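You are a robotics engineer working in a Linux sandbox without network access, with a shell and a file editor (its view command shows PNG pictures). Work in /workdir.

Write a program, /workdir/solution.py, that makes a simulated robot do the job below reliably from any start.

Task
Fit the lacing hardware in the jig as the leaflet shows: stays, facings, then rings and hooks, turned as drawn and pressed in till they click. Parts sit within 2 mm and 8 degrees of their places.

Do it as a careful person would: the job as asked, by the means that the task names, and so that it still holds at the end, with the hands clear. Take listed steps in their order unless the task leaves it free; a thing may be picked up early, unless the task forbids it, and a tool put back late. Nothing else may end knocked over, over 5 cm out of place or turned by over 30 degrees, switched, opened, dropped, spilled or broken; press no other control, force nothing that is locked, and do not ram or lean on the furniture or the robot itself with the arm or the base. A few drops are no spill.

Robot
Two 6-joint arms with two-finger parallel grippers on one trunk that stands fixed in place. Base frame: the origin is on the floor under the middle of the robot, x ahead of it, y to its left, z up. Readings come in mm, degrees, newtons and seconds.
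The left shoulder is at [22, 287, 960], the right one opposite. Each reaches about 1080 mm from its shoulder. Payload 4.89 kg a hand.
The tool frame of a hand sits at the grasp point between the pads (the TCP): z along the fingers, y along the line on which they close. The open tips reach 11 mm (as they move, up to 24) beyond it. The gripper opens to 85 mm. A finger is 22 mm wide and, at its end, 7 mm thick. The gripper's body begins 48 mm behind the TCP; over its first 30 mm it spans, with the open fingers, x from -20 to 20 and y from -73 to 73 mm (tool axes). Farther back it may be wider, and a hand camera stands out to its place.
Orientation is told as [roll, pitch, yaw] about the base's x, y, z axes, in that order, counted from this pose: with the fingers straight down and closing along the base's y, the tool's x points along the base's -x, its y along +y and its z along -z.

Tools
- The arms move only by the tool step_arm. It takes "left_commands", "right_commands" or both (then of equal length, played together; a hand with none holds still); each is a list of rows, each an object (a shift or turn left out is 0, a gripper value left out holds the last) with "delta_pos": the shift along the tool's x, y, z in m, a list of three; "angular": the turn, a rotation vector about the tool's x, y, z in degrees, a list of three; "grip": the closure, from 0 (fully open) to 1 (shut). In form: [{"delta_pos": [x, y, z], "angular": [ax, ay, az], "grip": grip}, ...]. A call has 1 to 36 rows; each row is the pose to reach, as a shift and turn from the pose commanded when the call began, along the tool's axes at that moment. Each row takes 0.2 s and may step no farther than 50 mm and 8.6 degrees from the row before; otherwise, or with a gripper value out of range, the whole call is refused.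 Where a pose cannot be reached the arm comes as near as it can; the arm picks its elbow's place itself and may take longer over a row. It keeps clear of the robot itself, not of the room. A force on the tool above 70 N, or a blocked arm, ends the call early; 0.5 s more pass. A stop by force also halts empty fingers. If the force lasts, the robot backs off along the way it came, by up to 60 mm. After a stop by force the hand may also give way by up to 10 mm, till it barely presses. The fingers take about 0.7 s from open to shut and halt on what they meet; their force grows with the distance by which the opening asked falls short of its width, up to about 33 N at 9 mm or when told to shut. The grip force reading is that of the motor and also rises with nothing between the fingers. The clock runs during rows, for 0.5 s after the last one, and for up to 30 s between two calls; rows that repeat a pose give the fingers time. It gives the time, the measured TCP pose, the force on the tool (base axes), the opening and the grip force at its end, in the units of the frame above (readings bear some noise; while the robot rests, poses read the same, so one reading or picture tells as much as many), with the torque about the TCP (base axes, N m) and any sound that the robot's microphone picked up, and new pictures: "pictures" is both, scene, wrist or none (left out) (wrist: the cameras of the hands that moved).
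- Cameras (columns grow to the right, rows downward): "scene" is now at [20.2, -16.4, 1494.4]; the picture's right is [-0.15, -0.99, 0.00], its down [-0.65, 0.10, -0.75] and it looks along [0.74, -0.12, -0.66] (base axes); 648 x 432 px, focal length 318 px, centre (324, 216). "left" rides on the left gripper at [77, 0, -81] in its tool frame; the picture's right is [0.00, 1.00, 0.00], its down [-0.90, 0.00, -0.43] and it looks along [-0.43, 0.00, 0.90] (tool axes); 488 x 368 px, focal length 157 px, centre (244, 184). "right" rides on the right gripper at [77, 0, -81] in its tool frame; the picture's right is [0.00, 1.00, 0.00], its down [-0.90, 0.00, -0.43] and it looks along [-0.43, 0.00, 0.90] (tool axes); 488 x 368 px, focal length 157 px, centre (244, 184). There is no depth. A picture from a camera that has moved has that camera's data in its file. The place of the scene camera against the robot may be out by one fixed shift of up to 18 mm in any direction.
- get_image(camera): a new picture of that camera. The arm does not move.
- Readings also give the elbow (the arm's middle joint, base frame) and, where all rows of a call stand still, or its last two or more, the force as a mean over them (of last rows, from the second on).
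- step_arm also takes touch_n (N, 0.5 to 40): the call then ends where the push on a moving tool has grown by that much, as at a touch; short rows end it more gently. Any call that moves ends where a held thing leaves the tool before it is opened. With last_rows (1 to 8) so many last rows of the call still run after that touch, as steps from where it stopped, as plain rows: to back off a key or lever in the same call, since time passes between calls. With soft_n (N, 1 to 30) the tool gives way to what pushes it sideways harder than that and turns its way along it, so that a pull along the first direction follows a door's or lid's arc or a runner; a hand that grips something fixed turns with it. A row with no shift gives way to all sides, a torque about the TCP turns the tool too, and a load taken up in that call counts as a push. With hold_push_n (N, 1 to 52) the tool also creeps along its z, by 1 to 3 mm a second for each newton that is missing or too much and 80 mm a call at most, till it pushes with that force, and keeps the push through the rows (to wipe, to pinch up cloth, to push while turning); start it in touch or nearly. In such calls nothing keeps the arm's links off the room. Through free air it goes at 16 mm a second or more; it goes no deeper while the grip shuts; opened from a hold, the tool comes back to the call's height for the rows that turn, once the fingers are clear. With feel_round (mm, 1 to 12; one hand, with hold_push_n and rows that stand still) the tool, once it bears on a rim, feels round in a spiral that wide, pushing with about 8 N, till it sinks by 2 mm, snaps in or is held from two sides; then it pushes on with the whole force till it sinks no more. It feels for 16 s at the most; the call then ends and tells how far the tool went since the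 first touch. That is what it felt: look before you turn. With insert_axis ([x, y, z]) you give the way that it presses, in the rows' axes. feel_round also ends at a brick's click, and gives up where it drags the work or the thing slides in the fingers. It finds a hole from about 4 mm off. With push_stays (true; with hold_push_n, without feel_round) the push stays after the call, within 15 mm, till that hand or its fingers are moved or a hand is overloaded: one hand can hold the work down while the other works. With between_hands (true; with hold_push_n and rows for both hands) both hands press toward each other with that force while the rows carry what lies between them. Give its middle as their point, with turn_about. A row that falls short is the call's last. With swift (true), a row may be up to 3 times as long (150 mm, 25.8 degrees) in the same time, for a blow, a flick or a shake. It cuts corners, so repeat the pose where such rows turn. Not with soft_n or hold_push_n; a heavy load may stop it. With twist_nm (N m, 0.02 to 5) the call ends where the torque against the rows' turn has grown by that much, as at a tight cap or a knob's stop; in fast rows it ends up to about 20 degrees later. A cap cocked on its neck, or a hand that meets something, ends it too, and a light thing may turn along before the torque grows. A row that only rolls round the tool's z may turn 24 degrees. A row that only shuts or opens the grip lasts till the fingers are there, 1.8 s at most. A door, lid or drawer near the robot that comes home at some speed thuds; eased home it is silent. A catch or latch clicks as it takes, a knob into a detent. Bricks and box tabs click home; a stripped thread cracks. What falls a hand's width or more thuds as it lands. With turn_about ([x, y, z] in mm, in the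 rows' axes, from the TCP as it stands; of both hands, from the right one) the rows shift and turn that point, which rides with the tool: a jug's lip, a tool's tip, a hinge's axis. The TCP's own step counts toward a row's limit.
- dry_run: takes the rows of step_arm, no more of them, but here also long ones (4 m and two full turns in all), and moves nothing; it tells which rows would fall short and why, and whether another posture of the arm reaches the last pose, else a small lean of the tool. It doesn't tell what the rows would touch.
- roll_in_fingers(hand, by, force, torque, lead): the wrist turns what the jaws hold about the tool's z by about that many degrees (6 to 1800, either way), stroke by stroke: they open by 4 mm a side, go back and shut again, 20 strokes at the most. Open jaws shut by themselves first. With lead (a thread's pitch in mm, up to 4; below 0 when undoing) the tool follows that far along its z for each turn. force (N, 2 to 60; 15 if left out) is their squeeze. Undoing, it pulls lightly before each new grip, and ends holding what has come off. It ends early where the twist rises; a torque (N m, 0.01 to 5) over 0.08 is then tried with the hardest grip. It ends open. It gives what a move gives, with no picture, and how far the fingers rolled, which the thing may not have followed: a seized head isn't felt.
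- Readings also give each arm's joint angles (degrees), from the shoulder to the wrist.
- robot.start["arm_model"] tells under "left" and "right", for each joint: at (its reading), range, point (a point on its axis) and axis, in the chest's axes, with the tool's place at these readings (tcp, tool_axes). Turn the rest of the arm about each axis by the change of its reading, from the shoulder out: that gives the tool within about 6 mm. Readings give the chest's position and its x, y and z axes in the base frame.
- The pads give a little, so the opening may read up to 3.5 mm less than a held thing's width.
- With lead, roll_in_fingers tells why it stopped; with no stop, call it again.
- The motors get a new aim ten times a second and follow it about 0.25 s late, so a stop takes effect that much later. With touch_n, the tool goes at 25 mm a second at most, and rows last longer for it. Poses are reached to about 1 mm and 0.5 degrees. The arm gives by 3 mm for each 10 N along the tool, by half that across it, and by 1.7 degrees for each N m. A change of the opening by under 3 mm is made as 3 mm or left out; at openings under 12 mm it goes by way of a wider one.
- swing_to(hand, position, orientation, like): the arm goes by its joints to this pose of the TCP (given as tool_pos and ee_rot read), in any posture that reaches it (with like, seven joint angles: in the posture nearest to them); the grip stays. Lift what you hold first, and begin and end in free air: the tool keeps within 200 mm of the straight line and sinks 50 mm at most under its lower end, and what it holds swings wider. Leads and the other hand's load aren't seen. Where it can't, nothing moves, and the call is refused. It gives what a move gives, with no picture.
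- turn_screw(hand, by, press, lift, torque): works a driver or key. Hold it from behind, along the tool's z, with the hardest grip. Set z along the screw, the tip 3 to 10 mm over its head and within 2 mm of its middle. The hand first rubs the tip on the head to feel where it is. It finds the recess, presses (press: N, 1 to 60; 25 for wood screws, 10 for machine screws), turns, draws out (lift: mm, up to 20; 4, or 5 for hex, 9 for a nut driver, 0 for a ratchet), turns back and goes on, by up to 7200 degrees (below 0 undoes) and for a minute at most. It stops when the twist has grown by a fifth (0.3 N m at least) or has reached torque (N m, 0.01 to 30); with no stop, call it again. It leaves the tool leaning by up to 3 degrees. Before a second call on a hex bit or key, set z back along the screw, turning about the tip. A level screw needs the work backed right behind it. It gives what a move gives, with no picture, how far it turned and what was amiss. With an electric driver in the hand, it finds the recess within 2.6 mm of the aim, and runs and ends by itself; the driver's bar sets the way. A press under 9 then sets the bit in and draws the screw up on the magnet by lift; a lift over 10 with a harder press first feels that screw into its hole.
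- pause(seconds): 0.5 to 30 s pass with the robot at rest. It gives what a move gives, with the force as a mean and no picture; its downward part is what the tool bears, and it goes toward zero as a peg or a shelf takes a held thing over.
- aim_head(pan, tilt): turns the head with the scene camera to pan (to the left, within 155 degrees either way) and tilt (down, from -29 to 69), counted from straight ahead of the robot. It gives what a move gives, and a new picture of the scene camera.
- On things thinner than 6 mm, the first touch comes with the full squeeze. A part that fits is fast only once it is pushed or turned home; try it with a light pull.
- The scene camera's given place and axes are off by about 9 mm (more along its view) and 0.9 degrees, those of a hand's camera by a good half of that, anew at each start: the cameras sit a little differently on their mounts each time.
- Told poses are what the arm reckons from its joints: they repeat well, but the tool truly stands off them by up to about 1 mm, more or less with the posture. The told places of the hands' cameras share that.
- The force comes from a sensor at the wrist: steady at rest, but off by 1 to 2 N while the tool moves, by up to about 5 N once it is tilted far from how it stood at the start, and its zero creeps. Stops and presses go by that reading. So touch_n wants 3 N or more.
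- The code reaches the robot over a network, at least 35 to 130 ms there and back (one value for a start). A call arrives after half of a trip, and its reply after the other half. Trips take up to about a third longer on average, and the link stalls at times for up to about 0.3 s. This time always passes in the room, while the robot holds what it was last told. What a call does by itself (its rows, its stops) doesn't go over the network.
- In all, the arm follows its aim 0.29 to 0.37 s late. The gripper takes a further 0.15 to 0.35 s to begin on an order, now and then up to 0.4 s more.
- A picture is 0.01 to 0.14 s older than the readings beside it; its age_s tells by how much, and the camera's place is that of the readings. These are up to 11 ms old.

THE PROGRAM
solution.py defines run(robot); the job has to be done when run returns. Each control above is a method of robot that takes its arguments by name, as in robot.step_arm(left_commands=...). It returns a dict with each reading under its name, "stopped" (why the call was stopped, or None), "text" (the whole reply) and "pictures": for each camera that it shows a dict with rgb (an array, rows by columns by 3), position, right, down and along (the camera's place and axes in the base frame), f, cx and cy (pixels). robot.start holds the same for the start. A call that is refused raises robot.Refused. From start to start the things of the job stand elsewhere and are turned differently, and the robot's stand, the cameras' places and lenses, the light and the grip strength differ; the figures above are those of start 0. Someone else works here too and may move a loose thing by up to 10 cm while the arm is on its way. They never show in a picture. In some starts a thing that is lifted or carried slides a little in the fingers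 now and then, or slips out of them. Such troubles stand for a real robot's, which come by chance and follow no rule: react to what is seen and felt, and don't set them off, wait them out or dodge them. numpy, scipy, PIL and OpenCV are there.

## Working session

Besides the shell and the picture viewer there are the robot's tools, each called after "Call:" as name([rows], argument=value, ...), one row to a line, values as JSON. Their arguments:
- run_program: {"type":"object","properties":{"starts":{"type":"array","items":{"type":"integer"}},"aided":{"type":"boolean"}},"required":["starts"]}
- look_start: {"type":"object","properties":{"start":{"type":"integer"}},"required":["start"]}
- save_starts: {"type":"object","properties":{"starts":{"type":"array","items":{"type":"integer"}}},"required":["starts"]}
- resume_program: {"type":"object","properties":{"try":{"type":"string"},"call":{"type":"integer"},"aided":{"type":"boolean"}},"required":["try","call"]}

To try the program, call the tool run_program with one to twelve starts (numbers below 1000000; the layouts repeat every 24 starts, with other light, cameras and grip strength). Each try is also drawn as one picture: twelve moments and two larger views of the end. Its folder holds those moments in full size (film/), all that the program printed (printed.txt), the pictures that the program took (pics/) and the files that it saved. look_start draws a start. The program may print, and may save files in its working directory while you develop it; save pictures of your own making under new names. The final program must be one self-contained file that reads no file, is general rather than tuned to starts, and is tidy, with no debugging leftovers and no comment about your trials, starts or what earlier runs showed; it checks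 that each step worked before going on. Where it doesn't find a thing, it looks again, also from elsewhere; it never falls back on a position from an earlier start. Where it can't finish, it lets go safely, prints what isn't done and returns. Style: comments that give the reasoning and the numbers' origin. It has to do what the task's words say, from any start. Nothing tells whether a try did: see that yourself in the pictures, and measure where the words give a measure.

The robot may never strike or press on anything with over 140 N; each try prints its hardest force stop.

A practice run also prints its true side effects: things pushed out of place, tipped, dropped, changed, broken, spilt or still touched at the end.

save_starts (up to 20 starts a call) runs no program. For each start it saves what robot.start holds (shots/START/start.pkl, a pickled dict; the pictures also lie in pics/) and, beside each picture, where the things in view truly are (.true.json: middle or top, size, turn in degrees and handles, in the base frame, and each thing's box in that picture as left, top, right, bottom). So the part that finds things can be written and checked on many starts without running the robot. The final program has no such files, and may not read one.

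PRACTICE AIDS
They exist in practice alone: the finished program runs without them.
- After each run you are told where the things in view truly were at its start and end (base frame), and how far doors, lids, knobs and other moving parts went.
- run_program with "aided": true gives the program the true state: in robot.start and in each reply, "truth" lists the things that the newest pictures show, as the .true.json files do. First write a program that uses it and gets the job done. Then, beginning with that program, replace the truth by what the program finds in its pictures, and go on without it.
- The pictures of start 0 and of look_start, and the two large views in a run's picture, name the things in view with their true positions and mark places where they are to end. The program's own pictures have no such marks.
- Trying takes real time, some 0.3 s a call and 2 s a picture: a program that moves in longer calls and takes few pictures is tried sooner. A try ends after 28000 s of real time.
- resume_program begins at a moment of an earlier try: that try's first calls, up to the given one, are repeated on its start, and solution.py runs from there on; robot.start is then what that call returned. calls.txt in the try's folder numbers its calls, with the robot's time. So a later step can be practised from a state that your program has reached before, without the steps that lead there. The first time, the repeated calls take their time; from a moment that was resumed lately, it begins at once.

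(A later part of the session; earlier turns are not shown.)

```bash
cd /workdir; ls; wc -l src/*.py; cat mk.sh; cat exp1.py; cat exp2.py
```

```text
ba0.py
ba1.py
exp1.py
exp2.py
exp3.py
exp_collect.py
exp_ins.py
exp_strip.py
geo.py
lg.sh
lib0.py
lib1.py
mk.sh
off.py
pe.py
pe0.py
pe1.py
pe2.py
pe3.py
pe4.py
pics
pl.py
runs
shots
solution.py
src
st.py
start0
sv.py
t4.py
t7.py
t9.py
tmp
view.py
   352 src/a_base.py
   293 src/b_hand.py
   221 src/c_parts.py
   114 src/d_find.py
    80 src/d_strip.py
   101 src/dev.py
   299 src/e_plan.py
   563 src/y_job.py
    12 src/z_run.py
  2035 total
#!/bin/bash
# usage: mk.sh exp.py  -> solution.py (dev build)
cd /workdir; cat src/[a-y]_*.py src/dev.py "$@" > solution.py; python3 -c "import ast;ast.parse(open('solution.py').read())"
def run(robot):
    job = Job(Counted(robot))
    if START == 27:
        lay = job.lay
        def stray_lay(strip):
            if not job.laid:
                for ring, at in ((True, (30, 10, 36)), (False, (-30, -75, 36))):
                    part = job.revisit([p for p in job.loose if (p.shape is RING) == ring and not on_jig(p)][0])
                    c, hand, way = job.best_move(part, stand_costs(job.hands, job.seats[0].pose))
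                    way.goal = shift(np.array(at) - carry(way.pose, part.shape.middle)) @ way.goal
                    way.pose = way.goal @ inv(way.tool) @ part.pose
                    job.attempt(hand, way, job.shift_part, part)
                job.survey()
            lay(strip)
        job.lay = stray_lay
        global save_state
        save_state = lambda *a: None
    def work():
        job.work()
        job.leave()
    guarded(job, work)
def run(robot):
    global GRIPS
    GRIPS = True
    job = load_state(robot, '/workdir/runs/026_start34/seat15.pkl')
    def work():
        job.fill(job.seats[15])
        job.check()
        job.left.look(job.left.overhead(np.array([0, 30, 30.]), 200, np.array([[0, 30, 30.]]))[1])
        print([(o['name'][:3], o['at'], o['yaw']) for o in truth(job) if 'ring' in o['name'] or 'hook' in o['name']])
    guarded(job, work)
```

```bash
cd /workdir; cat src/y_job.py
```

```text
# ------------------------------------------------------------------ the job

WIDE = 50  # the opening between grasps; the gripper makes changes under 3 mm badly, so all go by way of it


class Job:
    def __init__(self, robot):
        self.robot, self.reply = robot, robot.start
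        self.clicked, self.latched = False, 0  # whether the present part has clicked; how many are fast
        self.left, self.right = self.hands = Hand(self, "left"), Hand(self, "right")
        self.busy = None
        self.solids = np.concatenate([SOLIDS, KEEP_OUT])
        self.strips = [Strip(kind, side) for kind in STRIPS for side in (-1, 1)]
        # Loops and back walls face the middle of the jig. The leaflet's order: rings, black, silver.
        self.seats = [Part(shape, shift(jig_holes(side, FACING_TOP)[k]) @ turn(Z * 90 * side))
                      for k, shape in enumerate(ROW) for side in (1, -1)]
        self.laid, self.fitted, self.loose = [], [], []
        self.failures, self.blanks, self.surveys = [], [], 0
        self.source = self.load = None  # where the held thing was taken from, and its points in the tool frame
        self.unsure = False  # whether something has gone amiss since the board was last looked at
        self.steps, self.chance = 0, np.random.default_rng(0)  # steps spent on the present seat

    def whim(self, count=None):
        """Random costs. They grow with the steps that a seat takes, so that no vain plan is repeated for ever."""
        return self.chance.random(count) * min(6 * max(self.steps - 4, 0), 60)

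    def listen(self):
        """A part snaps as it goes home, and pops if it is levered loose again."""
        heard = self.reply.get("heard") or ""
        self.clicked |= "snap" in heard
        self.latched += heard.count("snap") - heard.count("pop")

    # ---- arms and cameras

    def make_way_for(self, hand):
        """Only one arm is over the board at a time."""
        if self.busy not in (None, hand):
            self.park(self.busy)
        self.busy = hand

    def park(self, hand):
        hand.travel(inv(hand.board) @ rigid(DOWN[:3, :3], (430, 480 * hand.mirror[1], 1120)))
        self.busy = None

    def leave(self):
        """Takes the arm that is at work out of the way."""
        for _ in range(3):
            try:
                self.make_way_for(None)
            except Trouble as trouble:
                self.back_off(trouble)

    def find_board(self, pan):
        """Finds the board roughly, with the head camera."""
        self.reply = self.reply if pan is None else self.robot.aim_head(pan=pan, tilt=45)
        picture = self.reply["pictures"]["scene"]
        camera = rigid(np.stack([picture[k] for k in ("right", "down", "along")], 1), picture["position"])
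        guess = shift((750, 0, 760))  # the middle of the search: ahead, at bench height
        score, found = match_board(View(picture, inv(guess) @ camera), 400, range(-30, 31, 5))
        if score < .42:
            raise Trouble("the work board is not in sight")
        for hand in self.hands:
            hand.board = guess @ found

    def prepare(self):
        """Lets each hand find the board exactly; if that fails, all begins anew with the head turned."""
        for pan in (None, 0, -25, 25):
            try:
                self.find_board(pan)
                self.park(self.left)
                self.right.calibrate(np.array([0, -150, TRAY_TOP + 5]))
                self.left.board = self.right.board
                self.left.calibrate(np.array([0, 0, JIG_FLOOR + 2]))
                self.left.opening = self.right.opening = WIDE
                return
            except Trouble as trouble:
                self.back_off(trouble)
                self.leave()
        raise Trouble("the work board is not to be found")

    def handy(self, point):
        """Both hands, the better one for a point first. The one at work stays as long as it reaches well."""
        def stretch(hand):
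            far = norm((carry(hand.board, point) - SHOULDER * hand.mirror)[:2])
            return far if hand is not self.busy or far > 900 else 0

        return sorted(self.hands, key=stretch)

    def look_down(self, target, distance, points=None):
        target = np.array(target, float)
        target[2] = max(target[2], surface(target) - 2)
        offers = [(*hand.overhead(target, distance, target[None] if points is None else points), hand)
                  for hand in self.hands]
        _, pose, hand = min(offers, key=lambda offer: offer[0] + 12 * (offer[2] is not self.busy))
        if pose is None:
            raise Trouble("no camera can get above a place")
        return hand.look(pose)

    def sweep(self, xs, ys, distance):
        """Pictures from above a grid of places, row by row and to and fro."""
        views = []
        for row, y in enumerate(ys):
            for x in xs[::1 if row % 2 else -1]:
                try:
                    views.append(self.look_down((x, y, 30), distance))
                except Trouble as trouble:
                    print(f"no picture at {x:.0f}, {y:.0f}: {trouble}")
        return views

    def look_round(self):
        """After a mishap: follows the board, which is loose on the bench, and looks for stray parts on and near it.

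        Gives the move from the old board frame to the new.
        """
        tops = [max([JIG_FLOOR] + [strip.seat[2, 3] for strip in self.laid if strip.side == side]) for side in (-1, 1)]
        holes = np.vstack([TRAY_HOLES, jig_holes(-1, tops[0]), jig_holes(1, tops[1])])
        doubt = np.array([.001, .001, 3, 10, 10, .001])
        views = self.sweep((-50, 50), (40, -90, -220), 125)
        move, count = fit_holes(views, rigid(), holes, doubt, 8)
        if count < 16:
            move = match_board(self.look_down((0, -100, 30), 250), 120, range(-15, 16, 3))[1]
            move, count = fit_holes(views, move, holes, doubt, 8)
        if count < 12 or norm(carry(move, holes) - holes, axis=1).max() < .8:  # less is the arms' own error
            move = rigid()
        for hand in self.hands:
            hand.board = hand.board @ move
        for thing in views + [part for part in self.loose if surface(part.middle) < BOARD_TOP]:
            thing.pose = inv(move) @ thing.pose
        self.spot(views, 10)
        self.unsure = False
        return inv(move)

    # ---- finding rings and hooks

    @property
    def parts(self):
        return self.loose + self.fitted

    @property
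    def lacking(self):
        """Whether fewer parts of some kind are known than the two rows need."""
        return any(sum(part.shape is shape for part in self.parts) < 2 * ROW.count(shape) for shape in ROW)

    def others(self, part):
        return [other for other in self.parts if other is not part]

    def forget(self, part):
        self.loose = [other for other in self.loose if norm(other.middle - part.middle) > 7]

    def add(self, part):
        """Takes a part into the record, in place of any that was thought to lie there."""
        self.forget(part)
        self.loose.append(part)

    def spot(self, views, tries):
        """Adds the parts that views show and that we do not know yet; gives the spots left in doubt."""
        holes = np.vstack([HOLES] + [carry(strip.pose, strip.holes) for strip in self.strips])
        spots, busy = busy_map(views, holes)
        # Lettering and rails make the jig and the rack busy too, and parts seldom get there.
        busy *= np.where((abs(spots[..., 0]) < 72) & (spots[..., 1] > -115) | (spots[..., 1] > 150), .6, 1)
        busy *= box_gap(spots, KEEP_OUT) > -8
        # A silver hook hardly shows against the tray, but it hides the hole that it stands in.
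        seen = [find_holes(view, TRAY_HOLES, 2)[0] for view in views]
        for k, hole in enumerate(TRAY_HOLES):
            looks = [k in found for view, found in zip(views, seen) if clarity(view, hole) > .5]
            if looks and np.mean(looks) < .5:
                busy[norm(spots[..., :2] - hole[:2], axis=-1) < 2] += .4
        for blank in self.blanks:
            busy *= np.where(norm(spots - blank, axis=-1) < 10, .6, 1)

        def pass_over(part):
            busy[cKDTree(part.points[:, :2]).query(spots[..., :2], distance_upper_bound=7)[0] < 7] = 0

        for part in self.parts:
            pass_over(part)
        doubtful = []
        while self.lacking and busy.max() > .15 and len(doubtful) < tries:
            point = spots.reshape(-1, 3)[busy.argmax()]
            chosen = best_views(views, point, 3)
            part = recognise(chosen, point, self.parts, 11, 4)[0] if len(chosen) > 1 else None
            # What looked like a part from afar but not from near by is only believed after another close look.
            known = [other.middle for other in self.parts] + self.blanks
            if part and all(norm(part.middle - place) > 7 for place in known):
                self.add(part)
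                pass_over(part)
            else:
                part = None
                doubtful.append(point)
            busy[norm(spots - point, axis=-1) < (4 if part else 12)] = 0
        return doubtful

    def survey(self):
        """Looks the bench over for loose parts, each time from other places, and closely where in doubt."""
        if self.surveys % 2:
            views = self.sweep((-110, -30, 60, 150), (320, 200, 70, -70, -200, -330, -450), 120)
        else:
            views = self.sweep((-95, -20, 55, 125), (135, 0, -134, -268, -390), 120)
        self.surveys += 1
        self.loose = []
        for point in self.spot(views, 25)[:3 * self.surveys + 3]:
            if self.lacking and all(norm(point - part.middle) > 12 for part in self.parts):
                self.inspect(point)

    def revisit(self, part):
        """Looks closely at a known part before it is handled; it may have rolled or been moved."""
        self.forget(part)
        count = len(self.loose)
        part = self.inspect(part.middle)
        self.unsure |= len(self.loose) == count
        return part

    def inspect(self, point):
        """Close pictures of a spot till one pose of a part leads clearly; gives the part there, or None."""
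        views, part = [], None
        while len(views) < (5 if part else 3):
            for hand in self.handy(point):
                try:
                    views.append(hand.look_at(point, 65, views))
                    break
                except Trouble as trouble:
                    print(f"no close picture: {trouble}")
            else:
                break
            if len(views) > 1:
                part, lead = recognise(views, point, self.parts, 10, 8)
                if part and norm(part.middle - point) < 7 and lead > 1.15:
                    break
                point = part.middle if part else point
        if part is None or any(norm(part.middle - other.middle) < 7 for other in self.fitted):
            if surface(point) != TRAY_TOP:  # the tray has nothing that looks like a part
                self.blanks.append(point)
            self.spot(views, 4)
            return None
        self.add(part)
        return part

    # ---- handling

    def choose(self, planner, thing, *details):
        """The hand with the best plan, and that plan; the other hand is asked only if the first one's is poor."""
        offers = []
        for hand in self.handy(thing.pose[:3, 3]):
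            way = planner(hand, thing, self.others(thing), *details)
            if way is not None:
                offers.append((way.cost + 10 * (hand is not self.busy), hand, way))
                if way.cost < 45:
                    break
        return min(offers, key=first) if offers else (np.inf, None, None)

    def reach_for(self, hand, way):
        """Goes in along the open fingers."""
        ready = way.tool @ shift(-20 * Z)
        hand.opening = way.opening
        hand.travel(shift(10 * Z) @ ready)
        hand.move(ready, stride=5, rest=1)
        hand.creep(way.tool)
        if hand.gap_to(way.tool) > 2.5:
            raise Trouble("the fingers met something on their way in")

    def take(self, hand, way, thing, least):
        """Grasps a thing and lifts it; the width between the fingers must be at least so much."""
        self.reach_for(hand, way)
        width = hand.pinch(way.width) if isinstance(thing, Part) else hand.grip(0)
        if not least < width < way.width + 3:
            raise Trouble(f"the fingers shut on {width:.1f} mm, not {way.width:.1f}")
        self.source, self.load = hand.pose, carry(inv(way.tool), thing.points[::8])
        hand.move(shift(13 * Z) @ hand.pose, stride=5)

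    def let_go(self, hand, by=7):
        """Opens a little, draws back along the fingers, and opens wide only when clear."""
        self.source = None
        hand.grip(max(hand.read("width") + by, 14))
        hand.move(hand.pose @ shift(-22 * Z), stride=6)
        hand.opening = WIDE

    def attempt(self, hand, way, action, *details):
        """Does a thing with a planned grasp. If that fails, what is still held goes back where it came from."""
        try:
            action(hand, way, *details)
        except Trouble as trouble:
            print(f"trying again: {trouble}")
            self.failures.append(way.tool)
            self.unsure = True
            try:
                if self.source is not None and hand.holds_something() and not self.clicked:
                    hand.travel(shift(12 * Z) @ self.source, self.load)
                    hand.creep(self.source)
            finally:
                self.let_go(hand)

    def back_off(self, trouble):
        print(f"trying again: {trouble}")
        self.unsure = True
        if self.busy and self.busy.pose[2, 3] < 200:
            with contextlib.suppress(Trouble):
                self.busy.move(shift(15 * Z) @ self.busy.pose @ shift(-20 * Z), stride=10)
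            self.busy.opening = WIDE

    # ---- stays and facings

    def sight(self, strip):
        """Looks for a strip within 40 mm of where it is thought to be; tells whether it is there."""
        views = [self.look_down(carry(strip.pose, np.array([7 * strip.side, y, 0])), 135, strip.points[::12])
                 for y in (45, -45)]
        level = shift(strip.pose[:3, 3]) @ turn(Z * bearing(strip.pose[:3, 0]))
        guesses = (shift(np.array([-9, 0, 9])[:, None, None] * Z) @ level
                   @ turn(np.arange(-18, 19, 3)[:, None] * Z)).reshape(-1, 4, 4)
        pose = max((strip.search(view, guesses, 40, 1.5) for view in views), key=first)[1]
        for doubt in ((2, 2, 1, 2, 2, 4), (1, 1.5, .5, 1, 1, 1.5)):
            score, pose = strip.settle(views, pose, doubt)
        there = score > .75 and strip.has_colour(views[0], pose)
        if there:
            strip.rest(pose)
        return there

    def find_strip(self, strip):
        """Finds a strip where it was last, or else anywhere on the bench."""
        with contextlib.suppress(Trouble):
            if self.sight(strip):
                return
        guesses = (shift(np.array([6, 18, 30])[:, None, None] * Z)
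                   @ turn(np.arange(0, 360, 3)[:, None] * Z)).reshape(-1, 4, 4)
        strip.pose = max((strip.search(view, shift(view.eye * (1, 1, 0)) @ guesses, 130, 2.5)
                          for view in self.sweep((-50, 90), (300, 150, 0, -150), 230)),
                         key=first, default=(0, strip.pose))[1]
        if not self.sight(strip):
            raise Trouble(f"the {strip.name} is not to be found")

    def held_pose(self, hand, strip, held, reach):
        """How a strip lies in the hand, which it may have slid in."""
        view = hand.look()
        pose = strip.search(view, view.tool @ held @ turn(np.arange(-4, 5, 2)[:, None] * Z), reach, 1.25)[1]
        score, pose = strip.settle([view], pose, (.4, .1, 1, 1, 1, .5))
        if score < .75:
            raise Trouble(f"the {strip.name} does not lie in the fingers as it should")
        return inv(view.tool) @ pose

    def carry_strip(self, hand, way, strip, sway):
        self.take(hand, way, strip, way.width - 3.5)
        held = self.held_pose(hand, strip, inv(way.tool) @ strip.pose, 20)
        over = JIG_RIM + strip.thick - strip.seat[2, 3] + .8  # from there it just clears the rims
        try:
            hand.travel(shift(Z * (over + 12)) @ way.pose @ inv(held), self.load)
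            hand.move(shift(Z * (over + 3)) @ way.pose @ inv(held), stride=4, rest=1)
            held = self.held_pose(hand, strip, held, 12)
            goal = way.pose @ inv(held)
            hand.creep(shift(Z * over) @ goal)
        except Trouble:
            if not hand.holds_something():
                strip.fall(hand.pose @ held)
            raise
        # The pocket leaves 0.5 mm of play, about the arm's own error. So the strip sways on its
        # way down, each end at its own beat, and falls in where it passes over the pocket.
        rows = np.arange(1, 31)
        toe, collar, along = (sway * np.sin(2 * np.pi * rows / beat) * np.clip((30 - rows) / 5, 0, 1)
                              for beat in (5, 6, 7))
        lowest = max(surface(goal[:3, 3]) + SKIM - lowest_finger(goal, way.width), 0)
        steps = np.stack([0 * rows, 0 * rows, np.degrees((1.3 * collar - toe) / 180), (toe + 1.3 * collar) / 2, along,
                          np.interp(rows, (0, 15), (over, lowest))], 1)
        strip.pose = way.pose
        hand.play(list(way.pose @ twist(steps) @ inv(held)), touch_n=8)
        self.let_go(hand, 9)

    def clear_jig(self):
        """Takes stray parts off the jig, where they would get under a strip."""
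        for self.steps in range(12):
            stray = next(filter(on_jig, self.loose), None)
            if stray and (stray := self.revisit(stray)) and on_jig(stray):
                self.improve(stray, np.zeros((len(TRAY_HOLES), len(YAWS))))

    def lay(self, strip):
        for attempt in range(12):
            try:
                self.clear_jig()
                self.find_strip(strip)
                if attempt and not strip.seated():
                    strip.pose = self.look_round() @ strip.pose
                if strip.seated():
                    strip.pose = strip.seat
                    self.laid.append(strip)
                    return
                _, hand, way = self.choose(plan_strip, strip)
                if way is None:
                    raise Trouble(f"no hand can take the {strip.name}")
                self.attempt(hand, way, self.carry_strip, strip, min(.9 + .2 * attempt, 1.6))
            except Trouble as trouble:
                self.back_off(trouble)
        raise Trouble(f"the {strip.name} does not go into its pocket")

    # ---- rings and hooks

    def carry_part(self, hand, way, part, least, over):
        """Takes a part and brings it to a height over its goal. Meanwhile it is off the record."""
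        self.take(hand, way, part, least)
        self.forget(part)
        hand.travel(shift(Z * over) @ way.goal, self.load, rest=2)
        if not hand.holds_something() or hand.read("width") < least:
            raise Trouble(f"the {part.shape.name} has moved in the fingers")

    def shift_part(self, hand, way, part):
        """Takes a part to the tray, and sets its pin in a hole or lays it down. Any hold is good enough for that."""
        self.carry_part(hand, way, part, 3, max(way.sink, 0) + 9)
        hand.creep(way.goal, touch=3)
        self.add(Part(part.shape, way.pose))
        self.let_go(hand)

    def fit_part(self, hand, way, part, seat):
        self.carry_part(hand, way, part, way.width - 1.5, PIN + 7)
        hand.creep(shift(Z) @ way.goal)
        short = hand.measured[2, 3] - way.goal[2, 3]
        if short > PIN + 2 or hand.grip(0) < way.width - 2:
            raise Trouble(f"the {part.shape.name} does not stand in the fingers as it should")
        # The click takes about 15 N. Should the pin bear on the leather, the hand first feels for the hole.
        if short < 3:
            hand.press(22, rows=4)
        if not self.clicked:
            hand.press(26, feel_round=4)
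        if not self.clicked and hand.measured[2, 3] > way.goal[2, 3] + 4:
            raise Trouble("the pin did not find its hole")
        self.add(Part(part.shape, seat.pose))
        self.let_go(hand, 5)

    def square(self, hand, way):
        """Grips a fitted part as it should stand, which turns it true, and presses it home once more."""
        self.reach_for(hand, way)
        hand.grip(0)
        hand.press(22, rows=4)
        self.let_go(hand, 5)

    def press(self, part, force):
        """Presses a part that stands in a hole with the shut fingertips: a ring on its dome, a hook on its tongue."""
        top = (0, -4.5, 4.7) if part.shape is RING else (0, 0, part.shape.high[2])
        spin, pitch = grid((0, 180), (0, -10, 10, -20, 20)).T
        tools = part.pose @ shift(top) @ turn(spin[:, None] * Z) @ turn(pitch[:, None] * Y) @ DOWN
        tools = tools @ shift(-Z * tip_reach(0) + 8 * np.sign(pitch)[:, None] * X)  # on the lower corner
        _, hand, tool = min(((abs(lean) + 99 * ~hand.reaches(tool) + hand.effort(tool) / 9, hand, tool)
                             for hand in self.hands for lean, tool in zip(pitch, tools)), key=first)
        self.failures.append(shift(part.middle - 23 * Z))
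        hand.travel(shift(Z * 20) @ tool)
        hand.grip(0)
        hand.creep(shift(-Z * 2) @ tool)
        hand.press(force, rows=8)
        hand.move(shift(Z * 25) @ tool, stride=5)
        hand.opening = WIDE

    def push(self, hand, way):
        hand.travel(shift(Z * 25) @ way.tool)
        hand.grip(0)
        hand.creep(way.tool, touch=3)
        hand.creep(shift(way.goal[:3, 3] - way.tool[:3, 3]) @ hand.pose, touch=8)
        hand.move(shift(Z * 25) @ hand.pose, stride=5)
        hand.opening = WIDE

    def troubles(self, part):
        """How many grasps have failed about where a part lies."""
        return sum(norm(carry(tool, 23 * Z) - part.middle) < 16 for tool in self.failures)

    def best_move(self, part, costs):
        room = box_gap(TRAY_HOLES, [other.box for other in self.others(part)])
        costs = costs + np.where(room > 10, 150 / np.maximum(room, 1), np.inf)[:, None]
        best = self.choose(plan_move, part, range(LOOSE_GRIP), costs)
        return best if best[0] < 65 else min(best, self.choose(plan_move, part, [LOOSE_GRIP], costs), key=first)

    def improve(self, part, costs):
        """One step to get a part standing in the tray."""
        if part.askew() and self.troubles(part) % 2 == 0:
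            return self.press(part.askew(), 5)
        cost, hand, way = self.best_move(part, costs)
        if cost > 150:  # it is hemmed in: a neighbour may be easier to take away
            for other in [other for other in self.loose if 0 < norm(other.middle - part.middle) < 38]:
                other = self.revisit(other)
                offer = self.best_move(other, costs) if other else [np.inf]
                if offer[0] < cost:
                    (cost, hand, way), part = offer, other
                    break
        if way is not None and self.troubles(part) % 4 < 3:
            return self.attempt(hand, way, self.shift_part, part)
        _, hand, way = self.choose(plan_push, part)
        self.failures.append(shift(part.middle - 23 * Z))
        if way is not None:
            self.attempt(hand, way, self.push)
            self.failures.append(way.tool)

    def advance(self, part, seat, costs):
        """One step with a part toward a seat for its kind."""
        seated = part.hole(seat.pose[None, :3, 3]) is not None
        if seated and norm(turn_of(inv(seat.pose) @ part.pose)) < 6:
            self.press(seat, 30)
            self.clicked |= self.troubles(seat) > 2  # pressed thrice with twice the click's force, it is home
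            return
        if seated or part.hole() is not None:
            cost, hand, way = self.choose(plan_fitting, part, seat.pose)
            if cost < self.choose(plan_fitting, seat, seat.pose)[0] + 25 + self.whim():  # else it should stand better
                return self.attempt(hand, way, self.fit_part, part, seat)
        self.improve(part, costs)

    def next_part(self, seat):
        """What lies in the jig must go first. What is on the tray is next, which keeps the tray free."""
        parts = [part for part in self.loose if part.shape is seat.shape or on_jig(part)]
        return min(parts, default=None, key=lambda part: (
            2 * self.troubles(part) - 20 * on_jig(part) - 3 * (part.middle[2] > TRAY_TOP - 3)
            + angle(part.pose[:3, 2], Z) / 180))

    def fill(self, seat):
        costs, surveys, self.clicked = stand_costs(self.hands, seat, self.fitted), self.surveys, False
        for self.steps in range(60):
            try:
                if self.unsure or self.steps % 6 == 5:  # slow progress may mean that the board has slid
                    self.look_round()
                part = self.next_part(seat)
                if part is None and self.surveys > surveys + 2:
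                    break
                if part is None:
                    self.survey()
                elif (part := self.revisit(part)) and part.shape is seat.shape:
                    self.advance(part, seat, costs)
                elif part and on_jig(part):
                    self.improve(part, costs)
            except Trouble as trouble:
                self.back_off(trouble)
            if self.clicked:
                self.forget(seat)
                self.fitted.append(seat)
                return
        raise Trouble(f"no {seat.shape.name} could be found and fitted")

    def faults(self):
        """The fitted parts that do not look right, judged more strictly than by the task's 2 mm and 8 degrees."""
        views, faults = self.sweep((-25, 25), (70, 0, -70), 110), []
        for seat in self.fitted:
            patches = [close_up(view, seat.middle, self.others(seat)) for view in best_views(views, seat.middle, 3)]
            score, pose = seat.shape.settle(patches, seat.pose, [1, .5], (0, 0, 4, .7, .7, 0)) if patches else (0, 0)
            if (score < seat.shape.sure or norm((pose - seat.pose)[:3, 3]) > 1.8
                    or angle(pose[:3, 0], seat.pose[:3, 0]) > 5):
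                faults.append(seat)
        return faults

    def check(self):
        """Looks the work over, and squares what is crooked; after a pop, which could be any part, all of them."""
        for _ in range(2):
            faults = self.faults() if self.latched >= len(self.fitted) else self.fitted
            if not faults:
                return
            for seat in faults:
                with contextlib.suppress(Trouble):
                    _, hand, way = self.choose(plan_fitting, seat, seat.pose)
                    if way is not None:
                        self.attempt(hand, way, self.square)
        for seat in self.faults():
            print(f"In doubt: the {seat.shape.name} at {seat.pose[:2, 3].round()} clicked, but does not look right.")

    def work(self):
        self.prepare()
        self.survey()
        for strip in self.strips:
            self.lay(strip)
        self.solids = np.concatenate([self.solids, [(strip.points.min(0) - 5 * Z, strip.points.max(0))
                                                    for strip in self.laid]])
        for seat in self.seats:
            self.fill(seat)
        self.check()
```

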